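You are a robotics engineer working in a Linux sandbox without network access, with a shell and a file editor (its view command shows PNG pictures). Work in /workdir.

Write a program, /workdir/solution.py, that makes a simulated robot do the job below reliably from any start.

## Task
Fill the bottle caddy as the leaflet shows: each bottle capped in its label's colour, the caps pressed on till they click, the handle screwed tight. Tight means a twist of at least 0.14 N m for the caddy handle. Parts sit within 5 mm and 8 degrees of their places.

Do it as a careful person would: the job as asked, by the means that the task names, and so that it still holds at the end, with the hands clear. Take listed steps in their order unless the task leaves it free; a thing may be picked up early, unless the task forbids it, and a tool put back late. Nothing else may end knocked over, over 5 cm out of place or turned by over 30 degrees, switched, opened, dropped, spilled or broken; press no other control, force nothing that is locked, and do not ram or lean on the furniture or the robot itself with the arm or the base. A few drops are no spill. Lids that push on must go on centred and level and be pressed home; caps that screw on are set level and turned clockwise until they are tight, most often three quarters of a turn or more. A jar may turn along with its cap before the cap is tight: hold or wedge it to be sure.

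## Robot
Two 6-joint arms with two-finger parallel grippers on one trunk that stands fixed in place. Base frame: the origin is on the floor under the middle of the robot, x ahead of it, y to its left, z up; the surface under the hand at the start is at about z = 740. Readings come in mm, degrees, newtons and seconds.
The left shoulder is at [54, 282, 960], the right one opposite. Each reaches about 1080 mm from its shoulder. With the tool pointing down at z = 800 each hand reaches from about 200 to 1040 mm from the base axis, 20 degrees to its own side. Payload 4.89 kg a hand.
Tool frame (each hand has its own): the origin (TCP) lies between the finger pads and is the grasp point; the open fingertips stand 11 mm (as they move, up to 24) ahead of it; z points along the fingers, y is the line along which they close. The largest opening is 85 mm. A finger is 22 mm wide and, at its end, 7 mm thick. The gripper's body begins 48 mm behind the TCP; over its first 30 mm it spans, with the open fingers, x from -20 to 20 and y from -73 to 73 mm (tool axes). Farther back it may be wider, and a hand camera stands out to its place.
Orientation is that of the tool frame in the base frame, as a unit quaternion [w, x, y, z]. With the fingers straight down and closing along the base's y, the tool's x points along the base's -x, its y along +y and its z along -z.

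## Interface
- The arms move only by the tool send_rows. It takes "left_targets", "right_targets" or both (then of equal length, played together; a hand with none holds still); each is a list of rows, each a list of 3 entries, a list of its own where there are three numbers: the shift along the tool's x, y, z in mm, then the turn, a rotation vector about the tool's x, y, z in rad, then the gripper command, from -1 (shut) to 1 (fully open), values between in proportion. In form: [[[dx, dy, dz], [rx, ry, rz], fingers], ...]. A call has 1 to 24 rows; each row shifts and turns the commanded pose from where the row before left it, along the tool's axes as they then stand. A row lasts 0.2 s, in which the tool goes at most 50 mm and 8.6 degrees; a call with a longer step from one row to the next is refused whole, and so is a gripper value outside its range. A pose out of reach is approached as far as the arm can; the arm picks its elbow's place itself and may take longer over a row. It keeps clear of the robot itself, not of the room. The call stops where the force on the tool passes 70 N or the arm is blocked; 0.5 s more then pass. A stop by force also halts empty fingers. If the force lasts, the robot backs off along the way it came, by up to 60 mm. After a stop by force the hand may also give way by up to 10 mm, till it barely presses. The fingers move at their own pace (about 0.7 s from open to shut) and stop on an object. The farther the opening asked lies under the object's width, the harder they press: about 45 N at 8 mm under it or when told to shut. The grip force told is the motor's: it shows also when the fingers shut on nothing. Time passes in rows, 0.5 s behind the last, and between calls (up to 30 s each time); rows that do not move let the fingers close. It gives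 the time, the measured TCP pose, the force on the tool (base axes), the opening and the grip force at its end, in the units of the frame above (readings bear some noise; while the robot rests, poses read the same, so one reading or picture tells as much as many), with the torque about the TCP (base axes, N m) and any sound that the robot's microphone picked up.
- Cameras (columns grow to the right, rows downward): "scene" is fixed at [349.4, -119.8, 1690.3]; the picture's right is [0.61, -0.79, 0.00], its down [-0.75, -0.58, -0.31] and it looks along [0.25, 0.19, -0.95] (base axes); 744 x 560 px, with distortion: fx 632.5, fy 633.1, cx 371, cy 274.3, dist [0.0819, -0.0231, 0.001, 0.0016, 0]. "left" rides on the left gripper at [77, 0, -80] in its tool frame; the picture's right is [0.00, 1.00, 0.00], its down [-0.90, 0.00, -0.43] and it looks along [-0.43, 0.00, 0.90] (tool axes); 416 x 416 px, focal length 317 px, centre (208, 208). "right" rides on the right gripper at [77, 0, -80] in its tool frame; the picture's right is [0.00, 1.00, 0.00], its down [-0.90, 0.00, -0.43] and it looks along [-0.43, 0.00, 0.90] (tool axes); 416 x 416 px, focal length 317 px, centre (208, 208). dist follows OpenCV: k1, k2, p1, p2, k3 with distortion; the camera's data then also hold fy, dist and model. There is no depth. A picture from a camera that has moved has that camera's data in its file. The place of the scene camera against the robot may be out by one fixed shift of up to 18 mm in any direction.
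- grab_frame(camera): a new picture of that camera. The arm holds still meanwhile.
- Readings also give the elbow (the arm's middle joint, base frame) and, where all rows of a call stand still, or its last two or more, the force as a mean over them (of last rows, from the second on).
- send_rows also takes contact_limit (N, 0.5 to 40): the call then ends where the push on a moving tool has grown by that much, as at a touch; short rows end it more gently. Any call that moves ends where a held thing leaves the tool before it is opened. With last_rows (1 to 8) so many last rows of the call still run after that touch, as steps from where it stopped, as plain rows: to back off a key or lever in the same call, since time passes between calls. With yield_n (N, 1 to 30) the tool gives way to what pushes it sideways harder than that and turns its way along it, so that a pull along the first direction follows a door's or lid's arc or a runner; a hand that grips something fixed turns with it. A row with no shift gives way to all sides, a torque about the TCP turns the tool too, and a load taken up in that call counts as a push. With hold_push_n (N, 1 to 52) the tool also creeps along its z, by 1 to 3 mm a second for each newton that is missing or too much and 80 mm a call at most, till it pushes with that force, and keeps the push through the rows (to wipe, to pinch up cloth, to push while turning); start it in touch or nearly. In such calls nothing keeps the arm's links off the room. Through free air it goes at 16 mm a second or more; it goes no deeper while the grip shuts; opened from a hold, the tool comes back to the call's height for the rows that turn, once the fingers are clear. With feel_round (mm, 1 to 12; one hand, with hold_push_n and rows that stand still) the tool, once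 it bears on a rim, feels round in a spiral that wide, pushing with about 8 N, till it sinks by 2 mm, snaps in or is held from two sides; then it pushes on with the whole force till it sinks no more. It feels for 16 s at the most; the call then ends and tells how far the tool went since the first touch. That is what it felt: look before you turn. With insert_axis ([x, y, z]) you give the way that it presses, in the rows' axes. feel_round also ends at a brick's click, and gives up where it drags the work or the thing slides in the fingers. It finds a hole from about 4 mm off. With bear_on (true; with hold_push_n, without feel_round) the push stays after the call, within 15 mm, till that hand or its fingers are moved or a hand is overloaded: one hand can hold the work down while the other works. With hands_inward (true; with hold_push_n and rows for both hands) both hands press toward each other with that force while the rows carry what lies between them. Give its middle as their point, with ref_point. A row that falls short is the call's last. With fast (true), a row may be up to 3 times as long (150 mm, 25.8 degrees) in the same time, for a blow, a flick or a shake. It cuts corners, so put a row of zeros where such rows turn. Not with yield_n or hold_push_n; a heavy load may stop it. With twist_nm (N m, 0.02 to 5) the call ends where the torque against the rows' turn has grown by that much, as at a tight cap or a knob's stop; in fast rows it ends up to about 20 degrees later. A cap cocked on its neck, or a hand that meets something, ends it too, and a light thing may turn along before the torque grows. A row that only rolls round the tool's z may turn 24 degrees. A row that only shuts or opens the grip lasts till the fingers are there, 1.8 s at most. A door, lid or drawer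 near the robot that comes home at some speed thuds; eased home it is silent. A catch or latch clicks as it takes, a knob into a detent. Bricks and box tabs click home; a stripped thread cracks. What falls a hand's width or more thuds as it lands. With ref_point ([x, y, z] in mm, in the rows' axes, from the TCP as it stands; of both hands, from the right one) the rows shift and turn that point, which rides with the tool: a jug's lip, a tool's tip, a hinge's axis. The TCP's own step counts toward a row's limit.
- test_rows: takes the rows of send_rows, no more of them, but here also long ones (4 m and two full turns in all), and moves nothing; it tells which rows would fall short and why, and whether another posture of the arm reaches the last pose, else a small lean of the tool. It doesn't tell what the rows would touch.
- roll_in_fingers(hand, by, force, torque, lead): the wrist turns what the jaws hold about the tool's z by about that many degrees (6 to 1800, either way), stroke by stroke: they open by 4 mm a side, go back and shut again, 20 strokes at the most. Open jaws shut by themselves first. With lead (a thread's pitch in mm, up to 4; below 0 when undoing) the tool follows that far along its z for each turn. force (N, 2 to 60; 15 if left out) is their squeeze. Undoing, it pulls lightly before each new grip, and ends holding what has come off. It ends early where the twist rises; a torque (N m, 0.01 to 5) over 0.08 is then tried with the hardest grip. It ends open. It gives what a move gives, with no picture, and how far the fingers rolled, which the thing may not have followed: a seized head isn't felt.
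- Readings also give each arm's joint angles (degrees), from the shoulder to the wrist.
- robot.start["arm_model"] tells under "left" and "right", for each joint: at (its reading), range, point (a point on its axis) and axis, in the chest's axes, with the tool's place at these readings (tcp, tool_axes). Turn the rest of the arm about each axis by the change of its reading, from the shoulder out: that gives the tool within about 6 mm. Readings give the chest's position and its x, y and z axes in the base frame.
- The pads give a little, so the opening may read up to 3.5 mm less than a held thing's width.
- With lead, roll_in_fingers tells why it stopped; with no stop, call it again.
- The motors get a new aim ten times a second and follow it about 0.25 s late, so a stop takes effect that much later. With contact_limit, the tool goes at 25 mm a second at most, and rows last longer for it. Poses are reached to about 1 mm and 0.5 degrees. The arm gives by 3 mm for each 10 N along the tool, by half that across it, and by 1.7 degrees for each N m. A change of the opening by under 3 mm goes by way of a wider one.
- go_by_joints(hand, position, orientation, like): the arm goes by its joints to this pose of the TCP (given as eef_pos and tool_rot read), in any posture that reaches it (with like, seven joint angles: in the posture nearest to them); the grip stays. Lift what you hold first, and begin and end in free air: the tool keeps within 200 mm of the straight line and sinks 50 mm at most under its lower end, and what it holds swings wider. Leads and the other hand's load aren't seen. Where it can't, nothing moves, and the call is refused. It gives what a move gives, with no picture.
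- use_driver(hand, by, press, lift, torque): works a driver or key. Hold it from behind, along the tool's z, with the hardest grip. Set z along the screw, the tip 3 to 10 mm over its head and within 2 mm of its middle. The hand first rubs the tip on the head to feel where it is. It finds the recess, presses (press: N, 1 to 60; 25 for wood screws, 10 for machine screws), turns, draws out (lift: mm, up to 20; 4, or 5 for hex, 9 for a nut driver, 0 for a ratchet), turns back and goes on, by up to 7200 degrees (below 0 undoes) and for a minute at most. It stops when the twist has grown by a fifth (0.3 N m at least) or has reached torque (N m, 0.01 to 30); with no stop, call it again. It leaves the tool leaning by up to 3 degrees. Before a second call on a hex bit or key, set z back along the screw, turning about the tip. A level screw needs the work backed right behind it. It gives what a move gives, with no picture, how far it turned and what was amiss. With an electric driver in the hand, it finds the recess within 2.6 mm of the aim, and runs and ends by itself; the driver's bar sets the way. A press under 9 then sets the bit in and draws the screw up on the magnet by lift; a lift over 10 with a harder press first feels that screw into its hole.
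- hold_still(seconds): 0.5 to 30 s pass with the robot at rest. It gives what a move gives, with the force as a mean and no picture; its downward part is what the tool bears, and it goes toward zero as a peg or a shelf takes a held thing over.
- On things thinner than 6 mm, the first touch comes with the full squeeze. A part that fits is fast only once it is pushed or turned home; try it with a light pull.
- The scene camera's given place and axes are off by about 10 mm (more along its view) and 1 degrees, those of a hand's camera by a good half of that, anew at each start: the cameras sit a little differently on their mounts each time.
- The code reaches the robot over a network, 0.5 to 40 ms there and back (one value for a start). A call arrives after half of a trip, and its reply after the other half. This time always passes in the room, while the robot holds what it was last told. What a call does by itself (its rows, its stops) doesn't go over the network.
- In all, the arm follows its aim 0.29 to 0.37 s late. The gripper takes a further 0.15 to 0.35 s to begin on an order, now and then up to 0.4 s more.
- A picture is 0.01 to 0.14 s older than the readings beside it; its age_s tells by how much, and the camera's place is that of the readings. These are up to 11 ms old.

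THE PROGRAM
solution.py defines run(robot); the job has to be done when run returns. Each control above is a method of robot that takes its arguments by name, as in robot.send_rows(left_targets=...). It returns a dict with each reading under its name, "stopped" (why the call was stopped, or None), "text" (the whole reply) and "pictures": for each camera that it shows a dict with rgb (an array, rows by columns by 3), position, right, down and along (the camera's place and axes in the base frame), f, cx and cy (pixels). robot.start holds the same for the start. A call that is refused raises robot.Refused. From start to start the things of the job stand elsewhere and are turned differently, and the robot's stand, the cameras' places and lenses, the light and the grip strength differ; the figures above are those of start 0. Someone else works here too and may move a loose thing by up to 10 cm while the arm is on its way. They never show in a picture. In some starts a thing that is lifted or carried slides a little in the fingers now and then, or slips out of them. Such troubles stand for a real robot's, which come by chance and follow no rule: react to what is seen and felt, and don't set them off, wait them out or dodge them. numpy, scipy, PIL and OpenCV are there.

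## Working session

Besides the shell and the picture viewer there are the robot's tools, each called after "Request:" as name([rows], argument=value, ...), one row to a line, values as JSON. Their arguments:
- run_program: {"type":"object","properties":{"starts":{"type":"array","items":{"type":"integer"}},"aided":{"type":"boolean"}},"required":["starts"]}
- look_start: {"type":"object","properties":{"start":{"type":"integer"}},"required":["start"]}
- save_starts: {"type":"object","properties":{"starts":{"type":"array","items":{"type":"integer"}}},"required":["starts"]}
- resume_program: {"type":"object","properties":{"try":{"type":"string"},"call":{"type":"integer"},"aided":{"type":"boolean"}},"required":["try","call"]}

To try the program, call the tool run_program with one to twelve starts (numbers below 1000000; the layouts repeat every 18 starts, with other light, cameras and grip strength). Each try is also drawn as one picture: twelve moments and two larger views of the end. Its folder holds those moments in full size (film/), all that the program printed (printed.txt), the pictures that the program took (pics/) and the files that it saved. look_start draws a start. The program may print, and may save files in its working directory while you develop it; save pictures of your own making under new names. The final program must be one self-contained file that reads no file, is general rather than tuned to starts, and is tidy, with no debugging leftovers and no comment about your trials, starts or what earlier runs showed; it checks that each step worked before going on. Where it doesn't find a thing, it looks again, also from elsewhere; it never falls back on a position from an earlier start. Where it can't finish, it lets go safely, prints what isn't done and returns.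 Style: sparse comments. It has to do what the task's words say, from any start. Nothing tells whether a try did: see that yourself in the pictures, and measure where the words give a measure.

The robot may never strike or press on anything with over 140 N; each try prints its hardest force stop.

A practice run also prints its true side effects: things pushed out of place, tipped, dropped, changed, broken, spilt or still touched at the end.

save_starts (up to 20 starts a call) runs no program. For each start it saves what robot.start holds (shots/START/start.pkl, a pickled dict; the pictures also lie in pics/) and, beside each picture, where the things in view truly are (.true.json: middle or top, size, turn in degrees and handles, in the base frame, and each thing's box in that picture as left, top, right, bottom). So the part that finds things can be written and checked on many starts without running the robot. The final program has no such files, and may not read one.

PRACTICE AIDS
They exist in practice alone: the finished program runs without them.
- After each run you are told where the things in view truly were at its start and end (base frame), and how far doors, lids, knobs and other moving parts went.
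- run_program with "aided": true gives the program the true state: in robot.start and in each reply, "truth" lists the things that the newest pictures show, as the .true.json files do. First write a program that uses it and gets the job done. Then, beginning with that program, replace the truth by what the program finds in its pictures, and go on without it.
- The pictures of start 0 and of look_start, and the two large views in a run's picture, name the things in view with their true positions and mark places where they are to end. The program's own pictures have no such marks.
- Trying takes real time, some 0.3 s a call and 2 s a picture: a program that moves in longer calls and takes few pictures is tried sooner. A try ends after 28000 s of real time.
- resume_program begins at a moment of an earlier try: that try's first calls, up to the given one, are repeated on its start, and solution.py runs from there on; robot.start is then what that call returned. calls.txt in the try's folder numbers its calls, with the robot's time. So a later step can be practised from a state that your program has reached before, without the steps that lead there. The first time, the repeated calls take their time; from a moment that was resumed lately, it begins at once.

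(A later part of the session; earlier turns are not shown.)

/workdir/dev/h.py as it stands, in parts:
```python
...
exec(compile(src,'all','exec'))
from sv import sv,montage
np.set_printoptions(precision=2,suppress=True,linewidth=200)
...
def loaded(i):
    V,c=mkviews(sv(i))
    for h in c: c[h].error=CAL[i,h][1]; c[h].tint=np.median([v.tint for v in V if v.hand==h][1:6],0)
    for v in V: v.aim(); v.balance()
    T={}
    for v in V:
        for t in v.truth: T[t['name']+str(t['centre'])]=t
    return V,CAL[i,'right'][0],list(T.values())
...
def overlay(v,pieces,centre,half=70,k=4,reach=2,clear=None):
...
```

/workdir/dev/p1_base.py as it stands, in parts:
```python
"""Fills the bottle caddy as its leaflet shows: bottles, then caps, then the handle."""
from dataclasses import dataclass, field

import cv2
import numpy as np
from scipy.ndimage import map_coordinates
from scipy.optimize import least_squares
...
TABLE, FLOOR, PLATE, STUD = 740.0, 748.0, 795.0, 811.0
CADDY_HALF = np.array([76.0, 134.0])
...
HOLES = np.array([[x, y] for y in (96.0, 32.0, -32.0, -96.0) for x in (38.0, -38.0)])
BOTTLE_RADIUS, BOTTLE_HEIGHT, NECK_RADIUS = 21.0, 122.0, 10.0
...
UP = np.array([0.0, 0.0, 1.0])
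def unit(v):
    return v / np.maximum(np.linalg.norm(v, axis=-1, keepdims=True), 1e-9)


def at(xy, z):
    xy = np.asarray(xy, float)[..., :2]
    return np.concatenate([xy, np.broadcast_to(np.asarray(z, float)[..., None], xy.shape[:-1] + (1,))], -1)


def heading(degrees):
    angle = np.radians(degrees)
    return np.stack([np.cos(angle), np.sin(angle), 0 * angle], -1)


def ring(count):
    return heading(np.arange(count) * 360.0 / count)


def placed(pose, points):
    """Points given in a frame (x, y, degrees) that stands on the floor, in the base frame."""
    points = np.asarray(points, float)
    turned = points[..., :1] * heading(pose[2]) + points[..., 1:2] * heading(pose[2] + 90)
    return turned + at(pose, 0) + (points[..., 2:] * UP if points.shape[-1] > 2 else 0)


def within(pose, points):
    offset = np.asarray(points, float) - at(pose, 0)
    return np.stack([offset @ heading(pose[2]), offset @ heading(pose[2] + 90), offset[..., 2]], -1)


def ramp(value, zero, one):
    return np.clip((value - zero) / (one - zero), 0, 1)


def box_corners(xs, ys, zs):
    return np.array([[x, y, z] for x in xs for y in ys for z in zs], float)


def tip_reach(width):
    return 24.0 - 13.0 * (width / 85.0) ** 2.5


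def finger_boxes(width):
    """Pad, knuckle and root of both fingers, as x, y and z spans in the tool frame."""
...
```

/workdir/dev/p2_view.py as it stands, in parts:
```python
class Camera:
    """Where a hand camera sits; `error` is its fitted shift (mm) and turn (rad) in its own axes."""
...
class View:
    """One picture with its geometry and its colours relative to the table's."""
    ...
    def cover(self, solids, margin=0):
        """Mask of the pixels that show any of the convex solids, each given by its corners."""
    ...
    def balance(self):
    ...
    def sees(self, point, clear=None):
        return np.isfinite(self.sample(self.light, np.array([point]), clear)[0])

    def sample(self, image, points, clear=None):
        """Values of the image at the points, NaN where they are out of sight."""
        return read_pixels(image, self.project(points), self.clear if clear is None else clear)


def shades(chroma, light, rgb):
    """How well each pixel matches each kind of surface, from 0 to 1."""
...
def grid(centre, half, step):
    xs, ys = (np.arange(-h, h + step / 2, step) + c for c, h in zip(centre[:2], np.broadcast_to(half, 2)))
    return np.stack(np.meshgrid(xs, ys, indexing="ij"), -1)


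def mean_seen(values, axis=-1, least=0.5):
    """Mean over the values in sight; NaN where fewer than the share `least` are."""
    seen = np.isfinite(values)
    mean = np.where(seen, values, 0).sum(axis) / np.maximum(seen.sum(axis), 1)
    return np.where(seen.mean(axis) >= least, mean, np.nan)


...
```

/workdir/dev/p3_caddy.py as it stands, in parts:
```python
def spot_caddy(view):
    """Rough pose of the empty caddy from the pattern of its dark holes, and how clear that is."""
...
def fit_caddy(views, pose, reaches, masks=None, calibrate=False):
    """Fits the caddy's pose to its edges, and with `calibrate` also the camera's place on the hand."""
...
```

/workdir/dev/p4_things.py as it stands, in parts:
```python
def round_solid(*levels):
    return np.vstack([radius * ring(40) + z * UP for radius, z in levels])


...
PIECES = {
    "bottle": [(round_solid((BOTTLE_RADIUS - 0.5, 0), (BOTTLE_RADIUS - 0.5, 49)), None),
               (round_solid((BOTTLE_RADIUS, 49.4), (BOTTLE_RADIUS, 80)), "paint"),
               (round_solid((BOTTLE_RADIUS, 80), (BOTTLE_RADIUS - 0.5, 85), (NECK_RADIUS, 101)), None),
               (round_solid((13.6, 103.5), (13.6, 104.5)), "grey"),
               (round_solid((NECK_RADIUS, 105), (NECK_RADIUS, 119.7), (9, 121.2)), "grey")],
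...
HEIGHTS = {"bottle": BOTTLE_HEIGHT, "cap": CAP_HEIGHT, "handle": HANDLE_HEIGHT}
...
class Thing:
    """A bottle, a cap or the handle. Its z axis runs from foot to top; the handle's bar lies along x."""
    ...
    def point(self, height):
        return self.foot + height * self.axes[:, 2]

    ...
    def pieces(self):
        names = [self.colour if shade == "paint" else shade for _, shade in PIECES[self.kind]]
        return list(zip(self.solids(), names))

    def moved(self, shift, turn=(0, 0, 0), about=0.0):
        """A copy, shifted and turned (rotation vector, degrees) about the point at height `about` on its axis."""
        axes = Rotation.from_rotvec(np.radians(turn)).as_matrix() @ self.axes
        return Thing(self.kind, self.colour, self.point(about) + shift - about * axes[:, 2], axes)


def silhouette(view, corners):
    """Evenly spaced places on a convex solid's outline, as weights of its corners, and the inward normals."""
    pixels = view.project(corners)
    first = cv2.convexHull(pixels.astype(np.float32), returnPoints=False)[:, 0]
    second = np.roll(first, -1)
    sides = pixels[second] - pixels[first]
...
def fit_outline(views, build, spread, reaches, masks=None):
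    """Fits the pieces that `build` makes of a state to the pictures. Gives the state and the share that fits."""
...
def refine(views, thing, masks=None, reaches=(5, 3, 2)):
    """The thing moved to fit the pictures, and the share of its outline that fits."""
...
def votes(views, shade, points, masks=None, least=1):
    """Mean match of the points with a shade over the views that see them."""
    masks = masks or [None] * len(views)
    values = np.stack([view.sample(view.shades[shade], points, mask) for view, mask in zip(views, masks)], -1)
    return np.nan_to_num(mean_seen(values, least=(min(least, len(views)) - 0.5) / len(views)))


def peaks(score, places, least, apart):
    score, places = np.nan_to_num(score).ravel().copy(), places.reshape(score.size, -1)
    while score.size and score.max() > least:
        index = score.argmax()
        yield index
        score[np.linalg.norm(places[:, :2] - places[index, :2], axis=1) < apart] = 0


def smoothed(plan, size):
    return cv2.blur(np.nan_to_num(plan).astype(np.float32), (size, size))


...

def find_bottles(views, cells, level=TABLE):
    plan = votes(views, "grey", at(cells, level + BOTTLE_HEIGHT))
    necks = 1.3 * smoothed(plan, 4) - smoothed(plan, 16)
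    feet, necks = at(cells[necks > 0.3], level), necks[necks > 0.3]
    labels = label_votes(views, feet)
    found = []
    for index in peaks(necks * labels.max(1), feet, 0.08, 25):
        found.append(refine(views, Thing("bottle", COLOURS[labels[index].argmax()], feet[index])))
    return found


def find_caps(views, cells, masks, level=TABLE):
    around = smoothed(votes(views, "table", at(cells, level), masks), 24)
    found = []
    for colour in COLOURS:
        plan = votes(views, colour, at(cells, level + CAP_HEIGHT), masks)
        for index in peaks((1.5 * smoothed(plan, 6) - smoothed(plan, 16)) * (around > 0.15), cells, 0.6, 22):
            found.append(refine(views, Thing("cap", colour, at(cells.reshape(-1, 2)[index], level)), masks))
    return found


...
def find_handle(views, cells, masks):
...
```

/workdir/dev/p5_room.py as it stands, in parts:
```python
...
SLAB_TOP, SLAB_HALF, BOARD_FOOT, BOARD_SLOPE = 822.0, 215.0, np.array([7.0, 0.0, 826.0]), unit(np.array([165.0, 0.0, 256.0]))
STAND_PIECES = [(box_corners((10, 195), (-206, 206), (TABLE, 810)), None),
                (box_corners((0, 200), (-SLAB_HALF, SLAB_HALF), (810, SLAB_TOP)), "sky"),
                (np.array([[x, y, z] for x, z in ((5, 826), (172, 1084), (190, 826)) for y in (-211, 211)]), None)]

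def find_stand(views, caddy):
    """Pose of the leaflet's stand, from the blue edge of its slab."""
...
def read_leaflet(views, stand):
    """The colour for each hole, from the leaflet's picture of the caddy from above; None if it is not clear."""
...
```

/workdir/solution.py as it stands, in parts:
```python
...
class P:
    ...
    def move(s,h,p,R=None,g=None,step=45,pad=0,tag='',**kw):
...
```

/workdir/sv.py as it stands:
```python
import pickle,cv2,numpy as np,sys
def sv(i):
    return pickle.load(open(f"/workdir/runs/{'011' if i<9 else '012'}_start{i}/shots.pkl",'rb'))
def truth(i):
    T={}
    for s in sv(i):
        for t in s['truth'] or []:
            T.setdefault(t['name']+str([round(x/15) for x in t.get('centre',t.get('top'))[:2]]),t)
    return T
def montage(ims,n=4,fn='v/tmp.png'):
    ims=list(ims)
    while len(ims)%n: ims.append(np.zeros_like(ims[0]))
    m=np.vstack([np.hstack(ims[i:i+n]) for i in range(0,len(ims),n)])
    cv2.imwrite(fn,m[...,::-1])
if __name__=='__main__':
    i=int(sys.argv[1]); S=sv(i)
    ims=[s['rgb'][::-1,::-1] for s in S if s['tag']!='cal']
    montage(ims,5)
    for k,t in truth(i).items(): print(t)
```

View /workdir/v/tmp.png

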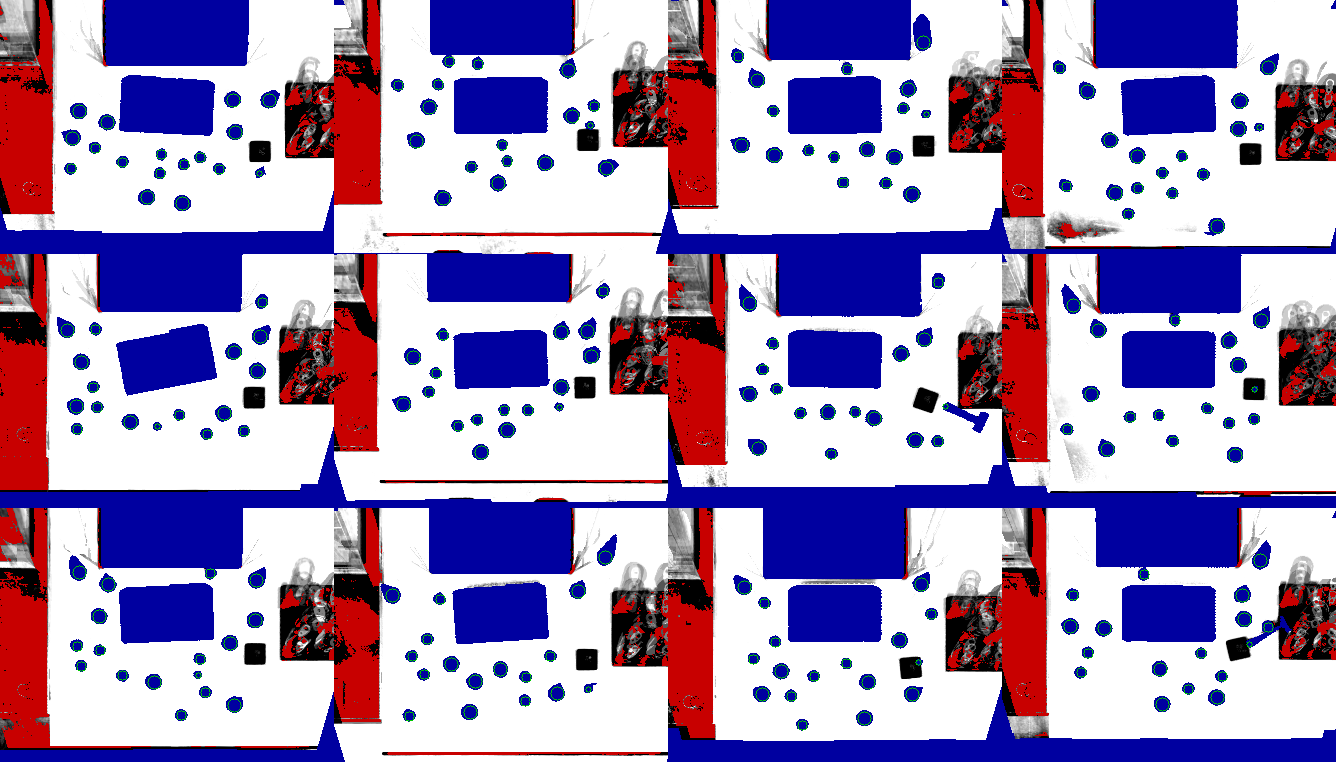

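```bash
cd /workdir/dev; python3 - <<'E'
s=open('p4_things.py').read()
s=s.replace('''def find_bottles(views, cells, level=TABLE):
    plan = votes(views, "grey", at(cells, level + BOTTLE_HEIGHT))
    necks = 1.3 * smoothed(plan, 4) - smoothed(plan, 16)
''','''def find_bottles(views, cells, allowed, level):
    plan = votes(views, "grey", at(cells, level + BOTTLE_HEIGHT))
    necks = (1.3 * smoothed(plan, 4) - smoothed(plan, 16)) * allowed
''')
s=s.replace('''def find_caps(views, cells, masks, level=TABLE):
    around = smoothed(votes(views, "table", at(cells, level), masks), 24)
''','''def find_caps(views, cells, allowed, level, masks):
''').replace("* (around > 0.15), cells","* allowed, cells")
s=s.replace('''        return Thing(self.kind, self.colour, self.point(about) + shift - about * axes[:, 2], axes)
''','''        return Thing(self.kind, self.colour, self.point(about) + shift - about * axes[:, 2], axes)

    def relative_to(self, origin, axes):
        return Thing(self.kind, self.colour, (self.foot - origin) @ axes, axes.T @ self.axes)

    def carried_by(self, origin, axes):
        return Thing(self.kind, self.colour, origin + axes @ self.foot, axes @ self.axes)
''')
open('p4_things.py','w').write(s)
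s=open('p1_base.py').read()
s=s.replace('''def ramp(''','''def turned(degrees):
    return Rotation.from_euler("z", degrees, degrees=True).as_matrix()


def ramp(''').replace("    turned = points[..., :1] * heading(pose[2]) + points[..., 1:2] * heading(pose[2] + 90)\n    return turned + at","    flat = points[..., :1] * heading(pose[2]) + points[..., 1:2] * heading(pose[2] + 90)\n    return flat + at")
s=s.replace("from scipy.ndimage import map_coordinates","from scipy.ndimage import binary_opening, distance_transform_edt, map_coordinates")
s=s.replace("from dataclasses import dataclass, field\n","from collections import namedtuple\nfrom dataclasses import dataclass, field\n")
open('p1_base.py','w').write(s)
E
cat > p6_model.py <<'E'


SEAT_LEVELS = {"bottle": FLOOR, "cap": 854.0, "handle": 796.0}
LEAST_SHARE = {"bottle": 0.22, "cap": 0.45, "handle": 0.35}
CADDY_BOX = box_corners(*np.outer(CADDY_HALF, (-1, 1)), (TABLE, PLATE))
CLUTTER_TOPS = (TABLE + 30, TABLE + 95)


def block(corners, origin, axes, rounded=False):
    """An obstacle that bounds the corners: middle, axes, half sizes and the radius of its upright edges."""
    low, high = corners.min(0), corners.max(0)
    half = (high - low) / 2
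    return origin + axes @ (low + half), axes, half, rounded * half[:2].min()


def block_distance(points, middle, axes, half, radius):
    beyond = abs((points - middle) @ axes) - half
    flat = beyond[:, :2] + radius
    return np.maximum(np.linalg.norm(np.maximum(flat, 0), axis=1) + np.minimum(flat.max(1), 0) - radius, beyond[:, 2])


class Room:
    """What is known about the table: the caddy, the leaflet, the loose things and everything in the way."""

    def __init__(self):
        self.caddy = self.stand = self.colours = self.cells = None
        self.loose, self.done, self.clutter = [], set(), []

    def seat(self, kind, hole):
        """The thing as it is to end up."""
        if kind == "handle":
            return Thing(kind, "", at(self.caddy, SEAT_LEVELS[kind]), turned(self.caddy[2] + 90))
        return Thing(kind, self.colours[hole], at(placed(self.caddy, HOLES[hole]), SEAT_LEVELS[kind]))

    def open_seats(self, kind):
        holes = [None] if kind == "handle" else np.argsort(-HOLES[:, 0], kind="stable").tolist()
        return [hole for hole in holes if (kind, hole) not in self.done]

    def wanted(self, kind, colour):
        return sum(self.seat(kind, hole).colour == colour for hole in self.open_seats(kind))

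    def things(self, but=None):
        seated = [self.seat(*key) for key in sorted(self.done, key=str)]
        return [thing for thing in self.loose if thing is not but] + seated

    def complete(self):
        return len(self.loose) == sum(len(self.open_seats(kind)) for kind in PIECES)

    def masks(self, views, things, furniture=()):
        solids = [solid for thing in things for solid in thing.solids()] + list(furniture)
        return [view.clear & ~view.cover(solids, 3) for view in views]

    def take_stock(self, views):
        """Finds the loose things and the clutter around them."""
        self.loose = []
        caddy = [placed(self.caddy, CADDY_BOX)]
        on_table = smoothed(votes(views, "table", at(self.cells, TABLE)), 24) > 0.25
        on_table &= (abs(within(self.caddy, at(self.cells, 0))[..., :2]) > CADDY_HALF + 8).any(-1)
        self.admit(find_bottles(views, self.cells, on_table, TABLE))
        self.admit(find_caps(views, self.cells, on_table, TABLE, self.masks(views, self.things(), caddy)))
        if self.open_seats("handle"):
            self.admit(find_handle(views, self.cells, None))
        stand = [placed(self.stand, corners) for corners, _ in STAND_PIECES]
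        self.map_clutter(views, self.masks(views, self.things(), caddy + stand))

    def admit(self, candidates):
        for thing, share in sorted(candidates, key=lambda candidate: -candidate[1]):
            have = sum(str(other) == str(thing) for other in self.loose)
            apart = all(np.linalg.norm(thing.foot - other.foot) > 18 for other in self.things())
            log("  cand", thing, thing.foot, thing.axes[:, 2], round(share, 2)) if share > 0.15 else None #D
            if share > LEAST_SHARE[thing.kind] and apart and have < self.wanted(thing.kind, thing.colour):
                self.loose.append(thing)

    def map_clutter(self, views, masks):
        """Distance maps to whatever is low or tall and not known by name."""
        self.clutter, taken = [], True
        for level, kinds in ((TABLE + 6, ["table"]), (TABLE + 50, ["table", "wood"])):
            seen = [view.sample(sum(view.shades[kind] for kind in kinds), at(self.cells, level), mask)
                    for view, mask in zip(views, masks)]
            taken = taken & (mean_seen(np.array(seen), 0, 1e-3) < 0.3)
            self.clutter.append(3 * distance_transform_edt(~binary_opening(taken, np.ones((3, 3)))) - 1.5)

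    def clutter_distance(self, layer, points):
        return map_coordinates(self.clutter[layer], (points[:, :2] - self.cells[0, 0]).T / 3, order=1, mode="nearest")

    def blocks(self, things):
        result = [block(corners, thing.foot, thing.axes, True) for thing in things for corners, _ in PIECES[thing.kind]]
        caddy, stand = ((at(pose, 0), turned(pose[2])) for pose in (self.caddy, self.stand))
        result += [block(CADDY_BOX, *caddy), block(round_solid((6, PLATE), (6, STUD)), *caddy)]
        return result + [block(corners, *stand) for corners, _ in STAND_PIECES[:2]]

    def distances(self, points, things, enough=40.0):
        """How far each point is from the nearest obstacle. The table counts as lower, since fingers work close to it."""
        result = np.minimum(points[:, 2] - TABLE + 8, enough)
        if not self.clutter:
            return result
        local = within(self.stand, points)
        before_board = (local - BOARD_FOOT) @ np.cross(BOARD_SLOPE, [0, 1, 0])
        tall = self.clutter_distance(1, points)
        behind = np.maximum.reduce([before_board, -local[:, 0], np.minimum(abs(local[:, 1]) - SLAB_HALF, tall),
                                    points[:, 2] - BOARD_TOP])
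        result = np.minimum.reduce([result, behind, np.maximum(tall, points[:, 2] - CLUTTER_TOPS[1]),
                                    np.maximum(self.clutter_distance(0, points), points[:, 2] - CLUTTER_TOPS[0])])
        for middle, axes, half, radius in self.blocks(things):
            near = (abs(points - middle) < abs(axes) @ half + enough).all(1)
            if near.any():
                result[near] = np.minimum(result[near], block_distance(points[near], middle, axes, half, radius))
        return result

    def missing_from(self, view, held=None):
        """A loose thing that the picture ought to show and does not."""
        clear = self.masks([view], [held] if held else [])[0]
        for thing in self.loose:
            top = thing.point(HEIGHTS[thing.kind] - 1)
            sight = np.linspace(top, view.origin, 40)
            match = mean_seen(view.sample(view.shades[thing.pieces()[-1][1]], top + 4 * ring(8), clear), least=1)
            if thing.upright and match < 0.1 and np.linalg.norm(top - view.origin) < 350:
                if self.distances(sight, self.things(thing)).min() > 5:
                    return thing
        return None
E
sed -i 's/^SLAB_TOP, SLAB_HALF, BOARD_FOOT, BOARD_SLOPE = .*/SLAB_TOP, SLAB_HALF, BOARD_TOP = 822.0, 215.0, 1084.0\nBOARD_FOOT, BOARD_SLOPE = np.array([7.0, 0.0, 826.0]), unit(np.array([165.0, 0.0, 256.0]))/; s/(172, 1084)/(172, BOARD_TOP)/' p5_room.py
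cat > p7_arm.py <<'E'


# A pose of a hand is x, y, z of the TCP, then yaw, tilt and roll (degrees) away from pointing straight down.
DOWN = np.diag([-1.0, 1.0, -1.0])


class Mishap(Exception):
    """A step did not go as planned; the table has to be looked at again."""


def tool_axes(poses):
    return Rotation.from_euler("ZYX", np.asarray(poses)[..., 3:], degrees=True).as_matrix() @ DOWN


def pose_at(position, yaw=0.0, tilt=0.0):
    return np.array([*position, yaw, tilt, 0.0])


def raised(pose, height):
    return pose + [0, 0, height, 0, 0, 0]


def backed(pose, distance):
    return pose - distance * np.append(tool_axes(pose)[:, 2], [0, 0, 0])


def steps(start, goal, shift, turn):
    """Poses from just after the start to the goal."""
    change = goal - start
    count = np.ceil(max(np.linalg.norm(change[:3]) / shift, abs(change[3:]).sum() / turn, 1))
    return np.linspace(start, goal, int(count) + 1)[1:]


def skin(xs, ys, zs, spacing=8):
    lines = [np.linspace(low, high, int(np.ceil((high - low) / spacing)) + 1) for low, high in (xs, ys, zs)]
    points = box_corners(*lines)
    return points[((points == points.min(0)) | (points == points.max(0))).any(1)]


@lru_cache
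def hand_points(width):
    """Points on the fingers, the gripper's body, the camera and the wrist, in the tool frame."""
    boxes = finger_boxes(width) + [((-54, -31), (-17, 17), (-120, -80)), ((38, 98), (-13, 13), (-115, -80))]
    rings = [(38, z) for z in range(-78, -150, -14)] + [(50, z) for z in range(-150, -301, -25)]
    return np.vstack([skin(*box) for box in boxes] + [radius * ring(24) + z * UP for radius, z in rings])


def swept(points, poses):
    poses = np.atleast_2d(poses)
    return (poses[:, None, :3] + points @ tool_axes(poses).swapaxes(1, 2)).reshape(-1, 3)


class Arm:
    """One arm with its gripper and camera. `load` is the held thing, in the tool frame."""

    def __init__(self, robot, name):
        self.robot, self.name = robot, name
        self.base = np.add(robot.start["arm_model"][name]["point"][0], robot.start["chest position"])
        self.side = np.sign(self.base[1])
        self.rest = pose_at((400, 420 * self.side, 1130))
        self.opening, self.load, self.camera, self.sounds = 85.0, None, None, []
        self.note(robot.start)

    def note(self, reply):
        self.reply = reply
        self.axes = Rotation.from_quat(np.roll(self.reading("tool_rot"), -1)).as_matrix()
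        self.pose = np.append(self.reading("eef_pos"), Rotation.from_matrix(self.axes @ DOWN).as_euler("ZYX", degrees=True))
        self.sounds += [str(reply["heard"])] if reply.get("heard") else []

    def reading(self, name):
        return self.reply[f"{self.name}_{name}"]

    def held(self):
        return self.load and self.load.carried_by(self.pose[:3], self.axes)

    def reaches(self, poses):
        """Whether the arm reaches all of the poses with a little to spare."""
        axes = tool_axes(np.atleast_2d(poses))
        wrist = np.atleast_2d(poses)[:, :3] - 242 * axes[:, :, 2] - self.base
        aside = np.arcsin(np.minimum(134 / np.linalg.norm(wrist[:, :2], axis=1), 1))
        across = heading(np.degrees(np.arctan2(wrist[:, 1], wrist[:, 0]) + self.side * aside) + 90)
        link = np.cross(axes[:, :, 2], across)
        stretch = np.linalg.norm(wrist - 100 * unit(link) + 134 * self.side * across, axis=1)
        unrolled = (unit(link) * axes[:, :, 0]).sum(1) < 0.9
        return bool(((stretch > 170) & (stretch < 803) & unrolled & (np.linalg.norm(link, axis=1) > 0.4)).all())

    def go(self, goal, shift=45.0, turn=8.0, **limits):
        """Moves straight to a pose. Tells whether one of the limits ended the move."""
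        path = np.vstack([self.pose, steps(self.pose, goal, shift, turn)])
        axes = tool_axes(path)
        rows = [[(axes[k].T @ (path[k + 1, :3] - path[k, :3])).tolist(),
                 Rotation.from_matrix(axes[k].T @ axes[k + 1]).as_rotvec().tolist()] for k in range(len(path) - 1)]
        return any(self.send(rows[first:first + 24], **limits) for first in range(0, len(rows), 24))

    def send(self, rows, **limits):
        rows = [[*row, self.opening / 42.5 - 1] for row in rows]
        self.note(self.robot.send_rows(**{f"{self.name}_targets": rows}, **limits))
        stop = self.reply["stopped"]
        log("   ", self.name[0], self.reply["clock"], self.pose, "F", self.reading("force"), "T", self.reading("wrist_torque"), "w", self.reading("width"), limits or "", stop or "", self.reply.get("heard", "")) #D
        if self.load and (self.reading("width") < GRIPS[self.load.kind].width / 2 or "left the tool" in (stop or "")):
            lost, self.load = self.load, None
            raise Mishap(f"the {lost} slipped out of the fingers")
        if stop and not (limits and "asked" in stop):
            raise Mishap(f"the {self.name} arm stopped: {stop}")
        return bool(stop)

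    def settle(self, goal, tolerance=0.4):
        """Moves to a pose and works off what is left of the error across the way of approach."""
        self.go(goal, shift=20)
        for _ in range(4):
            if np.linalg.norm((goal - self.pose)[:2]) < tolerance:
                break
            self.go(self.pose + 0.7 * (goal - self.pose))

    def grip(self, opening):
        if opening != self.opening:
            self.opening, self.load = opening, None
            self.send([[[0, 0, 0], [0, 0, 0]]])

    def look(self):
        picture = self.robot.grab_frame(camera=self.name)["pictures"][self.name]
        self.camera = self.camera or Camera(picture, self.pose[:3], self.axes)
        return View(picture, self.camera, self.pose[:3], self.reading("width"))
E
sed -i 's/^from dataclasses import dataclass, field$/from dataclasses import dataclass, field\nfrom functools import lru_cache/' p1_base.py
cat > p8_plan.py <<'E'


# Width between the pads, opening on the way, and height of the fingertips over the foot of an upright thing.
Grip = namedtuple("Grip", "width opening height")
GRIPS = {"bottle": Grip(20, 42, 108), "cap": Grip(28, 46, 6), "handle": Grip(17, 42, 110)}
Plan = namedtuple("Plan", "score arm thing grasp goal")
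ABOVE_ALL = 900.0
AMPLE, TIGHT = 12.0, 3.0
YAWS, TILTS = range(-120, 121, 15), (0, -8, 8, -15, 15, -22, 22)


def grasp_pose(thing, yaw, tilt):
    """The pose that puts the pads on the thing, with their lowest corner as low as is safe."""
    pose = pose_at((0, 0, 0), yaw, tilt)
    over_corner = 7 * np.cos(np.radians(tilt)) + 11 * abs(np.sin(np.radians(tilt)))
    if thing.upright:
        pad = thing.point(GRIPS[thing.kind].height + over_corner)
    else:
        pad = thing.point(0.55 * HEIGHTS[thing.kind])
        pad[2] = max(pad[2], TABLE + 2.5 + over_corner)
    pose[:3] = pad
    return backed(pose, tip_reach(GRIPS[thing.kind].width) - 7)


def bearing(direction):
    return np.degrees(np.arctan2(direction[1], direction[0]))


def bar_yaws(direction):
    return [yaw for yaw in bearing(direction) + np.array([-180, 0, 180]) if abs(yaw) < 150]


def grasp_options(thing):
    """Yaws and tilts with their costs, cheapest first. A fallen thing is taken from beyond its top."""
    if not thing.upright:
        axis = thing.axes[:, 2]
        rise = np.degrees(np.arcsin(axis[2]))
        return [(0.1 * abs(slant - 40), yaw, np.sign(heading(yaw) @ axis) * (slant - rise))
                for slant in (40, 32, 50) for yaw in bar_yaws(axis)]
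    yaws = bar_yaws(thing.axes[:, 0]) if thing.kind == "handle" else YAWS
    return sorted((0.2 * abs(tilt) + 0.01 * abs(yaw), yaw, tilt) for yaw in yaws for tilt in TILTS)


def upright_pose(load, foot, yaw):
    """The pose in which the held thing stands upright with its foot at the given place."""
    pose = pose_at(foot, yaw, np.degrees(np.arctan2(load.axes[0, 2], -load.axes[2, 2])))
    pose[:3] -= tool_axes(pose) @ load.foot
    return pose


def load_points(load):
    return np.vstack(load.solids())[::4]


def over(pose, points, level):
    """The pose, raised if need be till none of the points is under the level."""
    return raised(pose, max(level - swept(points, pose)[:, 2].min(), 0))


def plan_drop(room, arm, load, goal, things):
    """Score and yaw of the best way to set the load down at the goal."""
    fingers, best = hand_points(GRIPS[load.kind].opening), (-np.inf, None)
    for yaw in sorted(YAWS, key=abs):
        pose = upright_pose(load, goal, yaw)
        if best[0] < AMPLE - 0.01 * abs(yaw) and arm.reaches([pose, raised(pose, ABOVE_ALL - goal[2]), backed(pose, 60)]):
            way = [pose, raised(pose, 25), raised(pose, 60), backed(pose, 25), backed(pose, 60)]
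            best = max(best, (room.distances(swept(fingers, way), things, AMPLE).min() - 0.01 * abs(yaw), yaw))
    return best


def plan_move(room, arm, thing, goal, things, level_only=False):
    """The best grasp with which the arm can take the thing to the goal; None if there is too little room."""
    fingers, best, drops = hand_points(GRIPS[thing.kind].opening), None, {}
    for cost, yaw, tilt in grasp_options(thing):
        if best and best.score >= AMPLE - cost:
            break
        grasp = grasp_pose(thing, yaw, tilt)
        load = thing.relative_to(grasp[:3], tool_axes(grasp))
        way = [backed(grasp, distance) for distance in (0, 15, 30, 50, 75, 100, 130)]
        if (level_only and (tilt or not thing.upright)) or not arm.reaches(way + [over(way[4], load_points(load), ABOVE_ALL)]):
            continue
        if tilt not in drops:
            drops[tilt] = plan_drop(room, arm, load, goal, things)[0]
        if drops[tilt] > TIGHT:
            room_left = min(drops[tilt] + 1, room.distances(swept(fingers, way), things, AMPLE).min(),
                            room.distances(swept(load_points(load), way[2:]), things, AMPLE).min() + 6)
            if room_left > TIGHT and (not best or room_left - cost > best.score):
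                best = Plan(room_left - cost, arm, thing, grasp, goal)
    return best


def best_plan(room, arms, things, goal, level_only=False):
    plans = [plan_move(room, arm, thing, goal, room.things(thing), level_only) for thing in things for arm in arms]
    return max(filter(None, plans), default=None,
               key=lambda plan: plan.score + 0.003 * plan.arm.side * (plan.thing.foot[1] + goal[1] / 2))


def free_spots(room, thing):
    """Places on the open table before the caddy, the roomiest first."""
    spots = at(grid(room.caddy - [200, 0, 0], (70, 220), 10), TABLE).reshape(-1, 3)
    others = np.array([other.point(z) for other in room.things(thing) for z in (0, HEIGHTS[other.kind])] + [UP])
    room_left = np.linalg.norm((spots[:, None] - others)[..., :2], axis=-1).min(1)
    room_left = np.minimum(room_left, room.clutter_distance(0, spots) + 15)
    score = np.minimum(room_left, 110) - 0.04 * np.linalg.norm(spots - thing.foot, axis=1) - 0.04 * abs(spots[:, 1])
    return [spots[index] for index in peaks(score, spots, 35, 60)][:4]


def plan_route(room, arm, goal):
    """The lowest clear way for the hand and its load, as a list of poses."""
    points = hand_points(arm.opening) if not arm.load else np.vstack([hand_points(GRIPS[arm.load.kind].width), load_points(arm.load)])
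    things, best = room.things(), (-np.inf, None)
    levels = np.arange(PLATE + 15 if arm.load else ABOVE_ALL, ABOVE_ALL + 31, 30)
    for level in levels:
        first, last = over(arm.pose, points, level), over(goal, points, level)
        front = np.array([room.caddy[0] if room.clutter else np.inf, *[np.inf] * 5])
        out, in_ = np.minimum(first, front), np.minimum(last, front)
        for corners in ([first, last], [first, out, last], [first, in_, last], [first, out, in_, last]):
            way = np.vstack([first] + [steps(*leg, 14, 10) for leg in zip(corners, corners[1:])])
            gap = room.distances(swept(points, way), things, 15).min() - 100 * (not arm.reaches(way))
            best = max(best, (gap, corners), key=lambda option: option[0])
            if gap >= 14.5:
                return corners + [goal]
    log("  tight route", best[0]) #D
    return best[1] + [goal]
E
cat > p9_job.py <<'E'


# Where the cameras look from, for the left hand: x and y from the caddy, z, yaw and tilt.
CLOSE_LOOKS = [(-70, -30, 960, 0, -22), (0, 0, 950, -60, 0), (20, 40, 990, 0, 15), (0, 0, 950, 60, 0)]
SURVEYS = [[(-90, 10, 1130, 0, 0), (20, 30, 1010, 0, 12), (50, 120, 1100, 20, 0), (90, 270, 1100, 0, 0),
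            (-80, 260, 1080, 0, 0), (-240, 230, 1080, 0, 0), (-240, 50, 1080, 0, 0)],
           [(0, -20, 1000, 70, 0), (40, 80, 1000, -70, 10), (60, 300, 1050, -30, -15), (-20, 200, 1020, 80, 0),
            (-160, 330, 1050, -60, 0), (-300, 260, 1080, 40, 15), (-160, 120, 1020, -70, 0), (-280, 80, 1080, 0, 20)]]
FIRST_LOOKS = [(560, 10, 1130, 0, 0), (620, 120, 1150, 0, -8), (480, 60, 1150, 30, 0), (620, -80, 1150, -30, -8)]
CLICK, TIGHT_TWIST = "snap", 0.25


class Stuck(Exception):
    """The job cannot be taken any further."""


class Job:
    def __init__(self, robot):
        self.room = Room()
        self.arms = [Arm(robot, "right"), Arm(robot, "left")]
        self.centre = None

    def travel(self, arm, goal):
        for other in self.arms:
            if other is not arm and goal is not arm.rest:
                self.park(other)
        for pose in plan_route(self.room, arm, goal):
            if abs(pose - arm.pose).max() > 3:
                arm.go(pose, shift=30 if arm.load else 45)

    def park(self, arm):
        if abs(arm.pose - arm.rest).max() > 10:
            self.travel(arm, arm.rest)

    def look_from(self, arm, place, centre):
        x, y, z, yaw, tilt = place
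        self.travel(arm, pose_at((centre[0] + x, centre[1] + arm.side * y, z), arm.side * yaw, tilt))
        return arm.look()

    def calibrate(self, arm):
        """Finds the caddy, and from several views of it how the camera sits on the hand."""
        for place in FIRST_LOOKS:
            views = [self.look_from(arm, place, (0, 0))]
            caddy, score = spot_caddy(views[0])
            if score < 0.7:
                continue
            caddy, _ = fit_caddy(views, caddy, (8, 5, 3))
            views += [self.look_from(arm, close, caddy) for close in CLOSE_LOOKS]
            caddy, _ = fit_caddy(views, caddy, (16, 12, 8, 5, 3), calibrate=True)
            arm.camera.tint = np.median([view.tint for view in views], 0)
            for view in views:
                view.balance()
            caddy, share = fit_caddy(views, caddy, (3, 2, 2), calibrate=True)
            log("calibrated", arm.name, caddy, round(share, 2), arm.camera.error) #D
            if share > 0.45:
                self.room.caddy = self.centre = caddy
                return views
            arm.camera = None
        raise Stuck("the caddy was not found")

    def survey(self, views=()):
        """Looks over the whole table, and again from other places if something is not found."""
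        room, views = self.room, list(views)
        for places in SURVEYS:
            for arm in sorted(self.arms, key=lambda arm: -abs(arm.pose - arm.rest).max()):
                views += [self.look_from(arm, place, self.centre) for place in places]
            if room.colours is None:
                room.stand = find_stand(views, room.caddy)
                room.colours = None if room.stand is None else read_leaflet(views, room.stand)
                room.cells = grid(self.centre - [60, 0, 0], (380, 500), 3)
                log("stand", room.stand, room.colours) #D
            if room.colours is not None:
                room.take_stock(views)
                if room.complete():
                    return
        if room.colours is None:
            raise Stuck("the leaflet could not be read")

    def look(self, arm):
        """A picture on the way, checked against what is known of the loose things."""
        view = arm.look()
        gone = self.room.missing_from(view, arm.held())
        if gone:
            raise Mishap(f"the {gone} is no longer where it was")
        return view

    def take(self, plan):
        arm, thing, grasp = plan.arm, plan.thing, plan.grasp
        grip = GRIPS[thing.kind]
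        log("take", thing, thing.foot, arm.name, grasp, round(plan.score, 1)) #D
        arm.grip(grip.opening)
        self.travel(arm, backed(grasp, 130 if thing.foot[2] + grip.height < PLATE or not thing.upright else 75))
        for distance in (24, 0, None):
            found, share = refine([self.look(arm)], thing, reaches=(12, 7, 4, 2))
            log("  seen", found.foot - thing.foot, round(share, 2), round(bearing(found.axes[:, 0]) - bearing(thing.axes[:, 0]), 1)) #D
            if share < LEAST_SHARE[thing.kind]:
                raise Mishap(f"the {thing} is not where it was")
            thing.foot, thing.axes = found.foot, found.axes
            grasp = grasp_pose(thing, *grasp[3:5])
            if distance:
                arm.go(backed(grasp, distance), shift=25)
            elif distance == 0:
                arm.settle(backed(grasp, 24), 1.0)
                if arm.go(grasp, shift=5, contact_limit=4):
                    arm.go(backed(grasp, 40), shift=15)
                    raise Mishap(f"the fingers met something at the {thing}")
        arm.grip(0)
        if abs(arm.reading("width") - grip.width + 1) > 3:
            raise Mishap(f"the fingers did not close squarely on the {thing}")
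        arm.load = centred(thing.relative_to(arm.pose[:3], arm.axes))
        self.room.loose.remove(thing)
        arm.go(backed(arm.pose, 72), shift=12)

    def check_load(self, arm, view):
        """Follows the held thing if it has slid in the fingers."""
        held, about = arm.held(), GRIPS[arm.load.kind].height

        def slid(state):
            return held.moved(arm.axes @ [state[0], 0, state[1]], state[2] * arm.axes[:, 1], about)

        state, share = fit_outline([view], lambda state: slid(state).pieces(), (2, 2, 2), (16, 9, 5, 3, 2))
        log("  in hand", state, round(share, 2)) #D
        if share > LEAST_SHARE[held.kind] and abs(state).max() > 99:
            arm.load = slid(state).relative_to(arm.pose[:3], arm.axes)

    def check_caddy(self, arm, view):
        room = self.room
        masks = room.masks([view], room.things() + ([arm.held()] if arm.load else []))
        caddy, share = fit_caddy([view], room.caddy, (8, 5, 3, 2), masks)
        log("  caddy", caddy - room.caddy, round(share, 2)) #D

    def carry(self, arm, goal, height):
        """Brings the load upright over the goal and looks at it there. Gives the picture and the hand's yaw."""
        yaw = plan_drop(self.room, arm, arm.load, goal, self.room.things())[1]
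        if yaw is None:
            raise Mishap(f"the {arm.load} cannot be brought to its place as it is held")
        self.travel(arm, upright_pose(arm.load, goal + height * UP, yaw))
        view = arm.look()
        self.check_load(arm, view)
        return view, yaw

    def lower(self, arm, goal, yaw, start, force, shift):
        """Lowers the load from a height over the goal till it touches; gives the height that is left."""
        arm.settle(upright_pose(arm.load, goal + start * UP, yaw))
        arm.go(upright_pose(arm.load, goal - 5 * UP, yaw), shift=shift, contact_limit=force)
        return arm.held().foot[2] - goal[2]

    def release(self, arm, kind):
        arm.grip(max(GRIPS[kind].opening, arm.opening))
        arm.go(backed(arm.pose, 60), shift=15)

    def set_down(self, arm, goal):
        """Stands the load on the table."""
        _, yaw = self.carry(arm, goal, 45)
        self.lower(arm, goal, yaw, 15, 2, 2)
        thing = arm.held()
        thing.foot[2] = TABLE
        self.room.loose.append(Thing(thing.kind, thing.colour, thing.foot, turned(bearing(thing.axes[:, 0]))))
        self.release(arm, thing.kind)

    def set_aside(self, things):
        """Moves the first of the things that can be moved to a free place."""
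        for thing in things:
            for spot in free_spots(self.room, thing):
                plan = best_plan(self.room, self.arms, [thing], spot)
                if plan:
                    self.take(plan)
                    self.set_down(plan.arm, spot)
                    return
        raise Stuck(f"the {things[0]} cannot be reached")

    def make_room(self, thing):
        near = sorted(self.room.loose, key=lambda other: np.linalg.norm((other.foot - thing.foot)[:2]))
        self.set_aside(near[:4])

    def insert_bottle(self, arm, hole):
        for _ in range(3):
            view, yaw = self.carry(arm, self.room.seat("bottle", hole).foot, PLATE - FLOOR + 18)
            self.check_caddy(arm, view)
            if self.lower(arm, self.room.seat("bottle", hole).foot, yaw, PLATE - FLOOR + 8, 6, 5) < 20:
                return
        raise Mishap(f"the {arm.load} does not go into its hole")

    def press_cap(self, arm, hole):
        room = self.room
        for _ in range(3):
            view, yaw = self.carry(arm, room.seat("cap", hole).foot, 68)
            self.check_caddy(arm, view)
            expected = room.seat("bottle", hole)
            bottle, share = refine([view], expected, room.masks([view], [arm.held()]), (8, 4, 2))
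            log("  neck", bottle.foot - expected.foot, round(share, 2)) #D
            if share < LEAST_SHARE["bottle"]:
                raise Mishap(f"the {expected} is not in its hole")
            goal = at(bottle.foot, SEAT_LEVELS["cap"])
            arm.sounds = []
            if self.lower(arm, goal, yaw, 22, 4, 2) < 8:
                arm.go(raised(arm.pose, -10), shift=2, contact_limit=15)
            if CLICK in str(arm.sounds):
                return
        raise Mishap(f"the {arm.load} does not click on")

    def screw_handle(self, arm, _):
        room = self.room
        view, yaw = self.carry(arm, at(room.caddy, STUD), 70)
        self.check_caddy(arm, view)
        if self.lower(arm, at(room.caddy, STUD), 80, 8, 3, 2) > 6:
            raise Mishap("the handle does not go onto its stud")
        axis = arm.pose[:2].copy()
        for stroke in range(16):
            stopped = arm.go(pose_at((*axis, arm.pose[2]), -100), turn=7.5, hold_push_n=5, twist_nm=0.2)
            if stopped:
                break
            yaw = arm.pose[3] + 180
            arm.grip(85)
            arm.go(pose_at((*axis, SEAT_LEVELS["handle"] + 133), yaw), turn=22)
            arm.grip(0)
        for _ in range(20):
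            if arm.reading("wrist_torque")[2] > TIGHT_TWIST:
                return
            arm.send([[[0, 0, 0], [0, 0, np.radians(1.5)]]])
        raise Mishap("the handle does not get tight")

    def hemmed_in(self):
        """A cap that could not be taken once the bottles stand in the caddy."""
        room = self.room
        later = [room.seat("bottle", hole) for hole in range(len(HOLES))]
        for cap in [thing for thing in room.loose if thing.kind == "cap"]:
            if (abs(within(room.caddy, cap.foot)[:2]) < CADDY_HALF + 80).all():
                goal = room.caddy * [1, 1, 0] + [-200, 0, TABLE]
                plans = [plan_move(room, arm, cap, goal, later) for arm in self.arms]
                if all(plan is None or plan.score < 8 for plan in plans):
                    return cap
        return None

    def step(self):
        """Does the next thing in the leaflet's order. Tells whether there was anything to do."""
        room = self.room
        cap = None if room.done else self.hemmed_in()
        if cap:
            self.make_room(cap)
            return True
        for kind, fit in (("bottle", self.insert_bottle), ("cap", self.press_cap), ("handle", self.screw_handle)):
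            waiting = []
            for hole in room.open_seats(kind):
                seat = room.seat(kind, hole)
                things = [thing for thing in room.loose if str(thing) == str(seat)]
                if kind == "cap" and ("bottle", hole) not in room.done:
                    continue
                waiting += things
                plan = best_plan(room, self.arms, [thing for thing in things if thing.upright], seat.foot, kind == "handle")
                if plan:
                    self.take(plan)
                    fit(plan.arm, hole)
                    room.done.add((kind, hole))
                    self.release(plan.arm, kind)
                    found, share = refine([plan.arm.look()], room.seat(kind, hole), reaches=(8, 4, 2)) #D
                    log("  placed", found.foot - room.seat(kind, hole).foot, round(share, 2)) #D
                    return True
            if waiting:
                self.make_room(waiting[0])
                return True
        return False

    def recover(self):
        """Gets the hands empty and clear."""
        for arm in self.arms:
            if arm.load:
                self.set_down(arm, free_spots(self.room, arm.held())[0])
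            elif arm.pose[2] < ABOVE_ALL + 20:
                arm.grip(max(arm.opening, 46))
                arm.go(backed(arm.pose, ABOVE_ALL + 25 - arm.pose[2]), shift=20)

    def work(self):
        self.survey([view for arm in self.arms for view in self.calibrate(arm)])
        for _ in range(60):
            try:
                if not self.step():
                    return
            except Mishap as mishap:
                print(f"Looking again: {mishap}.")
                self.recover()
                self.survey()


def run(robot):
    job = Job(robot)
    try:
        job.work()
    except Stuck as reason:
        print(f"Stopped: {reason}.")
    for arm in job.arms:
        job.park(arm)
    print(len(job.room.done), "done")
E
python3 - <<'E'
s=open('/workdir/dev/p8_plan.py').read()
s=s.replace('''def load_points(load):''','''def centred(load):
    """The thing as it lies once the fingers have shut on it."""
    axis = unit(load.axes[:, 2] * [1, 0, 1])
    across = np.array([0.0, 1.0, 0.0])
    along_x = abs(load.axes[1, 1]) > abs(load.axes[1, 0])
    first = np.cross(across, axis) if along_x else across
    return Thing(load.kind, load.colour, load.foot * [1, 0, 1], np.stack([first, np.cross(axis, first), axis], 1))


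def load_points(load):''')
open('/workdir/dev/p8_plan.py','w').write(s)
E
cat > dbg.py <<'E'


# ---- development wrapper ----
import pickle, time, traceback, builtins
np.set_printoptions(precision=1, suppress=True, linewidth=220)
LOG, TAPE = [], []
def log(*a):
    LOG.append(" ".join(str(x) for x in a))
def print(*a):
    log("##", *a); builtins.print(*a)
class Taped:
    def __init__(s, robot):
        s.robot, s.start, s.Refused = robot, robot.start, robot.Refused
        TAPE.append(("start", {}, robot.start))
    def __getattr__(s, name):
        def call(**kw):
            r = getattr(s.robot, name)(**kw)
            TAPE.append((name, kw, r))
            if name == "grab_frame": log("    pic", len(TAPE) - 1)
            elif len(TAPE) % 10 == 0: log("    #", len(TAPE) - 1)
            return r
        return call
real_run = run
def run(robot):
    t = time.time()
    try:
        real_run(Taped(robot))
    except Exception:
        print(traceback.format_exc()[-900:])
    finally:
        log("real", time.time() - t, "cpu", time.process_time())
        open("log.txt", "w").write("\n".join(LOG))
        pickle.dump(TAPE, open("tape.pkl", "wb"))
E
cat > build.py <<'E'
import sys,glob
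src=''.join(open(f).read() for f in sorted(glob.glob('/workdir/dev/p[0-9]_*.py')))
if 'final' in sys.argv: src=''.join(l for l in src.splitlines(True) if not l.rstrip().endswith('#D'))
else: src+=open('/workdir/dev/dbg.py').read()
compile(src,'s','exec')
open('/workdir/solution.py','w').write(src); print(len(src.splitlines()),'lines')
E
python3 - <<'E'
s=open('/workdir/dev/h.py').read()
s=s.replace("from sv import","VERB=[0]\ndef log(*a):\n    if VERB[0]: print(*a)\nfrom sv import")
open('/workdir/dev/h.py','w').write(s)
E
cat > t11.py <<'E'
# stock-taking on the survey data; keeps the rooms for the dry planner
from h import *
import time
for i in map(int,sys.argv[1:]):
    V,cad,T=loaded(i); t=time.time()
    r=Room(); r.caddy=cad; r.stand=find_stand(V,cad); r.colours=read_leaflet(V,r.stand); r.cells=grid(cad-[60,0,0],(380,500),3)
    r.take_stock(V)
    err=[min(np.linalg.norm(b.foot[:2]-t_['centre'][:2]) for t_ in T) for b in r.loose if b.kind!='handle']
    h=r.loose[-1]
    print(i,r.complete(),round(time.time()-t),np.sort(err)[-3:],h,h.foot,h.axes[:,2],[str(r.missing_from(v)) for v in V if r.missing_from(v)])
    pickle.dump((r.caddy,r.stand,r.colours,r.cells,r.clutter,[(b.kind,b.colour,b.foot,b.axes) for b in r.loose]),open(f'room{i}.pkl','wb'))
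E
export OMP_NUM_THREADS=1; (python3 t11.py 0 1 2 3 4 5 6 7 8 > o1 2>&1 &  python3 t11.py 9 10 11 12 13 14 15 16 17 > o2 2>&1; wait); cat o1 o2
```

```text
0 True 19 [ 1.24  1.77 56.38] handle [ 480.44 -282.67  739.77] [0. 0. 1.] []
1 True 24 [ 1.16  1.27 75.49] handle [ 690.37 -290.79  739.57] [0. 0. 1.] []
2 True 23 [ 0.67  0.82 78.52] handle [ 592.36 -142.35  739.94] [0. 0. 1.] []
3 True 24 [ 1.02  1.5  64.63] handle [392.06   8.04 740.56] [0. 0. 1.] []
4 True 24 [ 1.09  1.12 68.44] handle [ 676.56 -260.85  740.08] [0. 0. 1.] []
5 True 25 [ 0.94  0.94 80.75] handle [510.19 -43.63 739.41] [0. 0. 1.] []
6 True 19 [ 1.05  1.92 78.96] handle [ 524.12 -189.01  736.92] [0. 0. 1.] []
7 True 19 [ 0.91  0.99 73.04] handle [ 428.94 -305.88  740.93] [0. 0. 1.] []
8 True 17 [ 0.93  1.05 59.42] handle [ 587.83 -158.16  739.69] [0. 0. 1.] []
9 True 23 [ 1.66  2.23 72.65] handle [ 482.26 -223.04  753.58] [-0.41 -0.91 -0.07] []
10 True 26 [0.64 0.67 0.87] handle [ 390.58 -150.76  737.59] [0. 0. 1.] []
11 True 26 [0.79 1.09 1.25] handle [499.83 -69.76 739.91] [0. 0. 1.] []
12 True 18 [ 0.9   1.18 88.76] handle [ 624.14 -135.65  754.37] [0. 0. 1.] []
13 True 22 [ 1.04  1.14 61.62] handle [ 533.96 -113.74  740.05] [0. 0. 1.] []
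14 True 26 [ 0.96  1.51 64.49] handle [ 558.52 -239.09  740.13] [0. 0. 1.] []
15 False 21 [ 0.92  1.38 78.82] yellow cap [462.46  35.64 740.  ] [0. 0. 1.] []
16 True 25 [ 1.02  1.49 93.29] handle [ 572.4  -219.61  747.07] [ 0.47 -0.85  0.22] []
17 True 18 [ 0.94  1.19 80.21] handle [ 404.33 -116.75  739.13] [0. 0. 1.] []
```

```bash
cd /workdir/dev; cat > t12.py <<'E'
from h import *
ims=[]
for i in map(int,sys.argv[1:]):
    V,cad,T=loaded(i)
    cells=grid(cad-[60,0,0],(380,500),3)
    H=find_handle(V,cells,None)
    print(i,[(round(q,2),h.foot.round(1),h.axes[:,2].round(2)) for h,q in H])
    h=max(H,key=lambda x:x[1])[0]
    W=sorted([v for v in V if v.sees(h.point(60))],key=lambda v:np.linalg.norm(v.origin-h.foot))[:4]
    ims+=[overlay(v,h.pieces(),h.point(60),half=55,k=3) for v in W]+[np.zeros((330,330,3),np.uint8)]*(4-len(W))
montage(ims,4,'../v/tmp.png')
E
OMP_NUM_THREADS=1 python3 t12.py 15 9 16
```

```text
15 [(np.float64(0.18), array([ 468.6, -355.6,  742.4]), array([ 0.96, -0.24,  0.13])), (np.float64(0.19), array([ 479.8, -358.5,  746.6]), array([ 0.96, -0.27, -0.08])), (np.float64(0.19), array([ 689.3, -353.9,  753.1]), array([-0.94, -0.32, -0.12])), (np.float64(0.16), array([ 498.2, -364.5,  734.8]), array([ 0.93, -0.17,  0.34])), (np.float64(0.16), array([ 494.5, -353.6,  747.6]), array([ 0.93, -0.23,  0.27]))]
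9 [(np.float64(0.78), array([ 482.3, -223. ,  753.6]), array([-0.41, -0.91, -0.07])), (np.float64(0.2), array([ 483.7, -259.9,  743.2]), array([ 0.97, -0.25, -0.01])), (np.float64(0.21), array([ 688.7, -257.1,  749.8]), array([-0.94, -0.3 , -0.14])), (np.float64(0.47), array([ 484.1, -393.3,  743.9]), array([-0.01,  1.  , -0.07])), (np.float64(0.75), array([ 482.7, -223.2,  752.1]), array([-0.41, -0.91, -0.06]))]
16 [(np.float64(0.57), array([ 572.4, -219.6,  747.1]), array([ 0.47, -0.85,  0.22])), (np.float64(0.56), array([ 572.5, -219.8,  747. ]), array([ 0.47, -0.85,  0.22])), (np.float64(0.56), array([ 572.5, -219.6,  747.2]), array([ 0.47, -0.86,  0.22])), (np.float64(0.56), array([ 572.4, -219.6,  747.1]), array([ 0.47, -0.85,  0.21])), (np.float64(0.38), array([ 508. , -318.7,  743.2]), array([1., 0., 0.]))]
```

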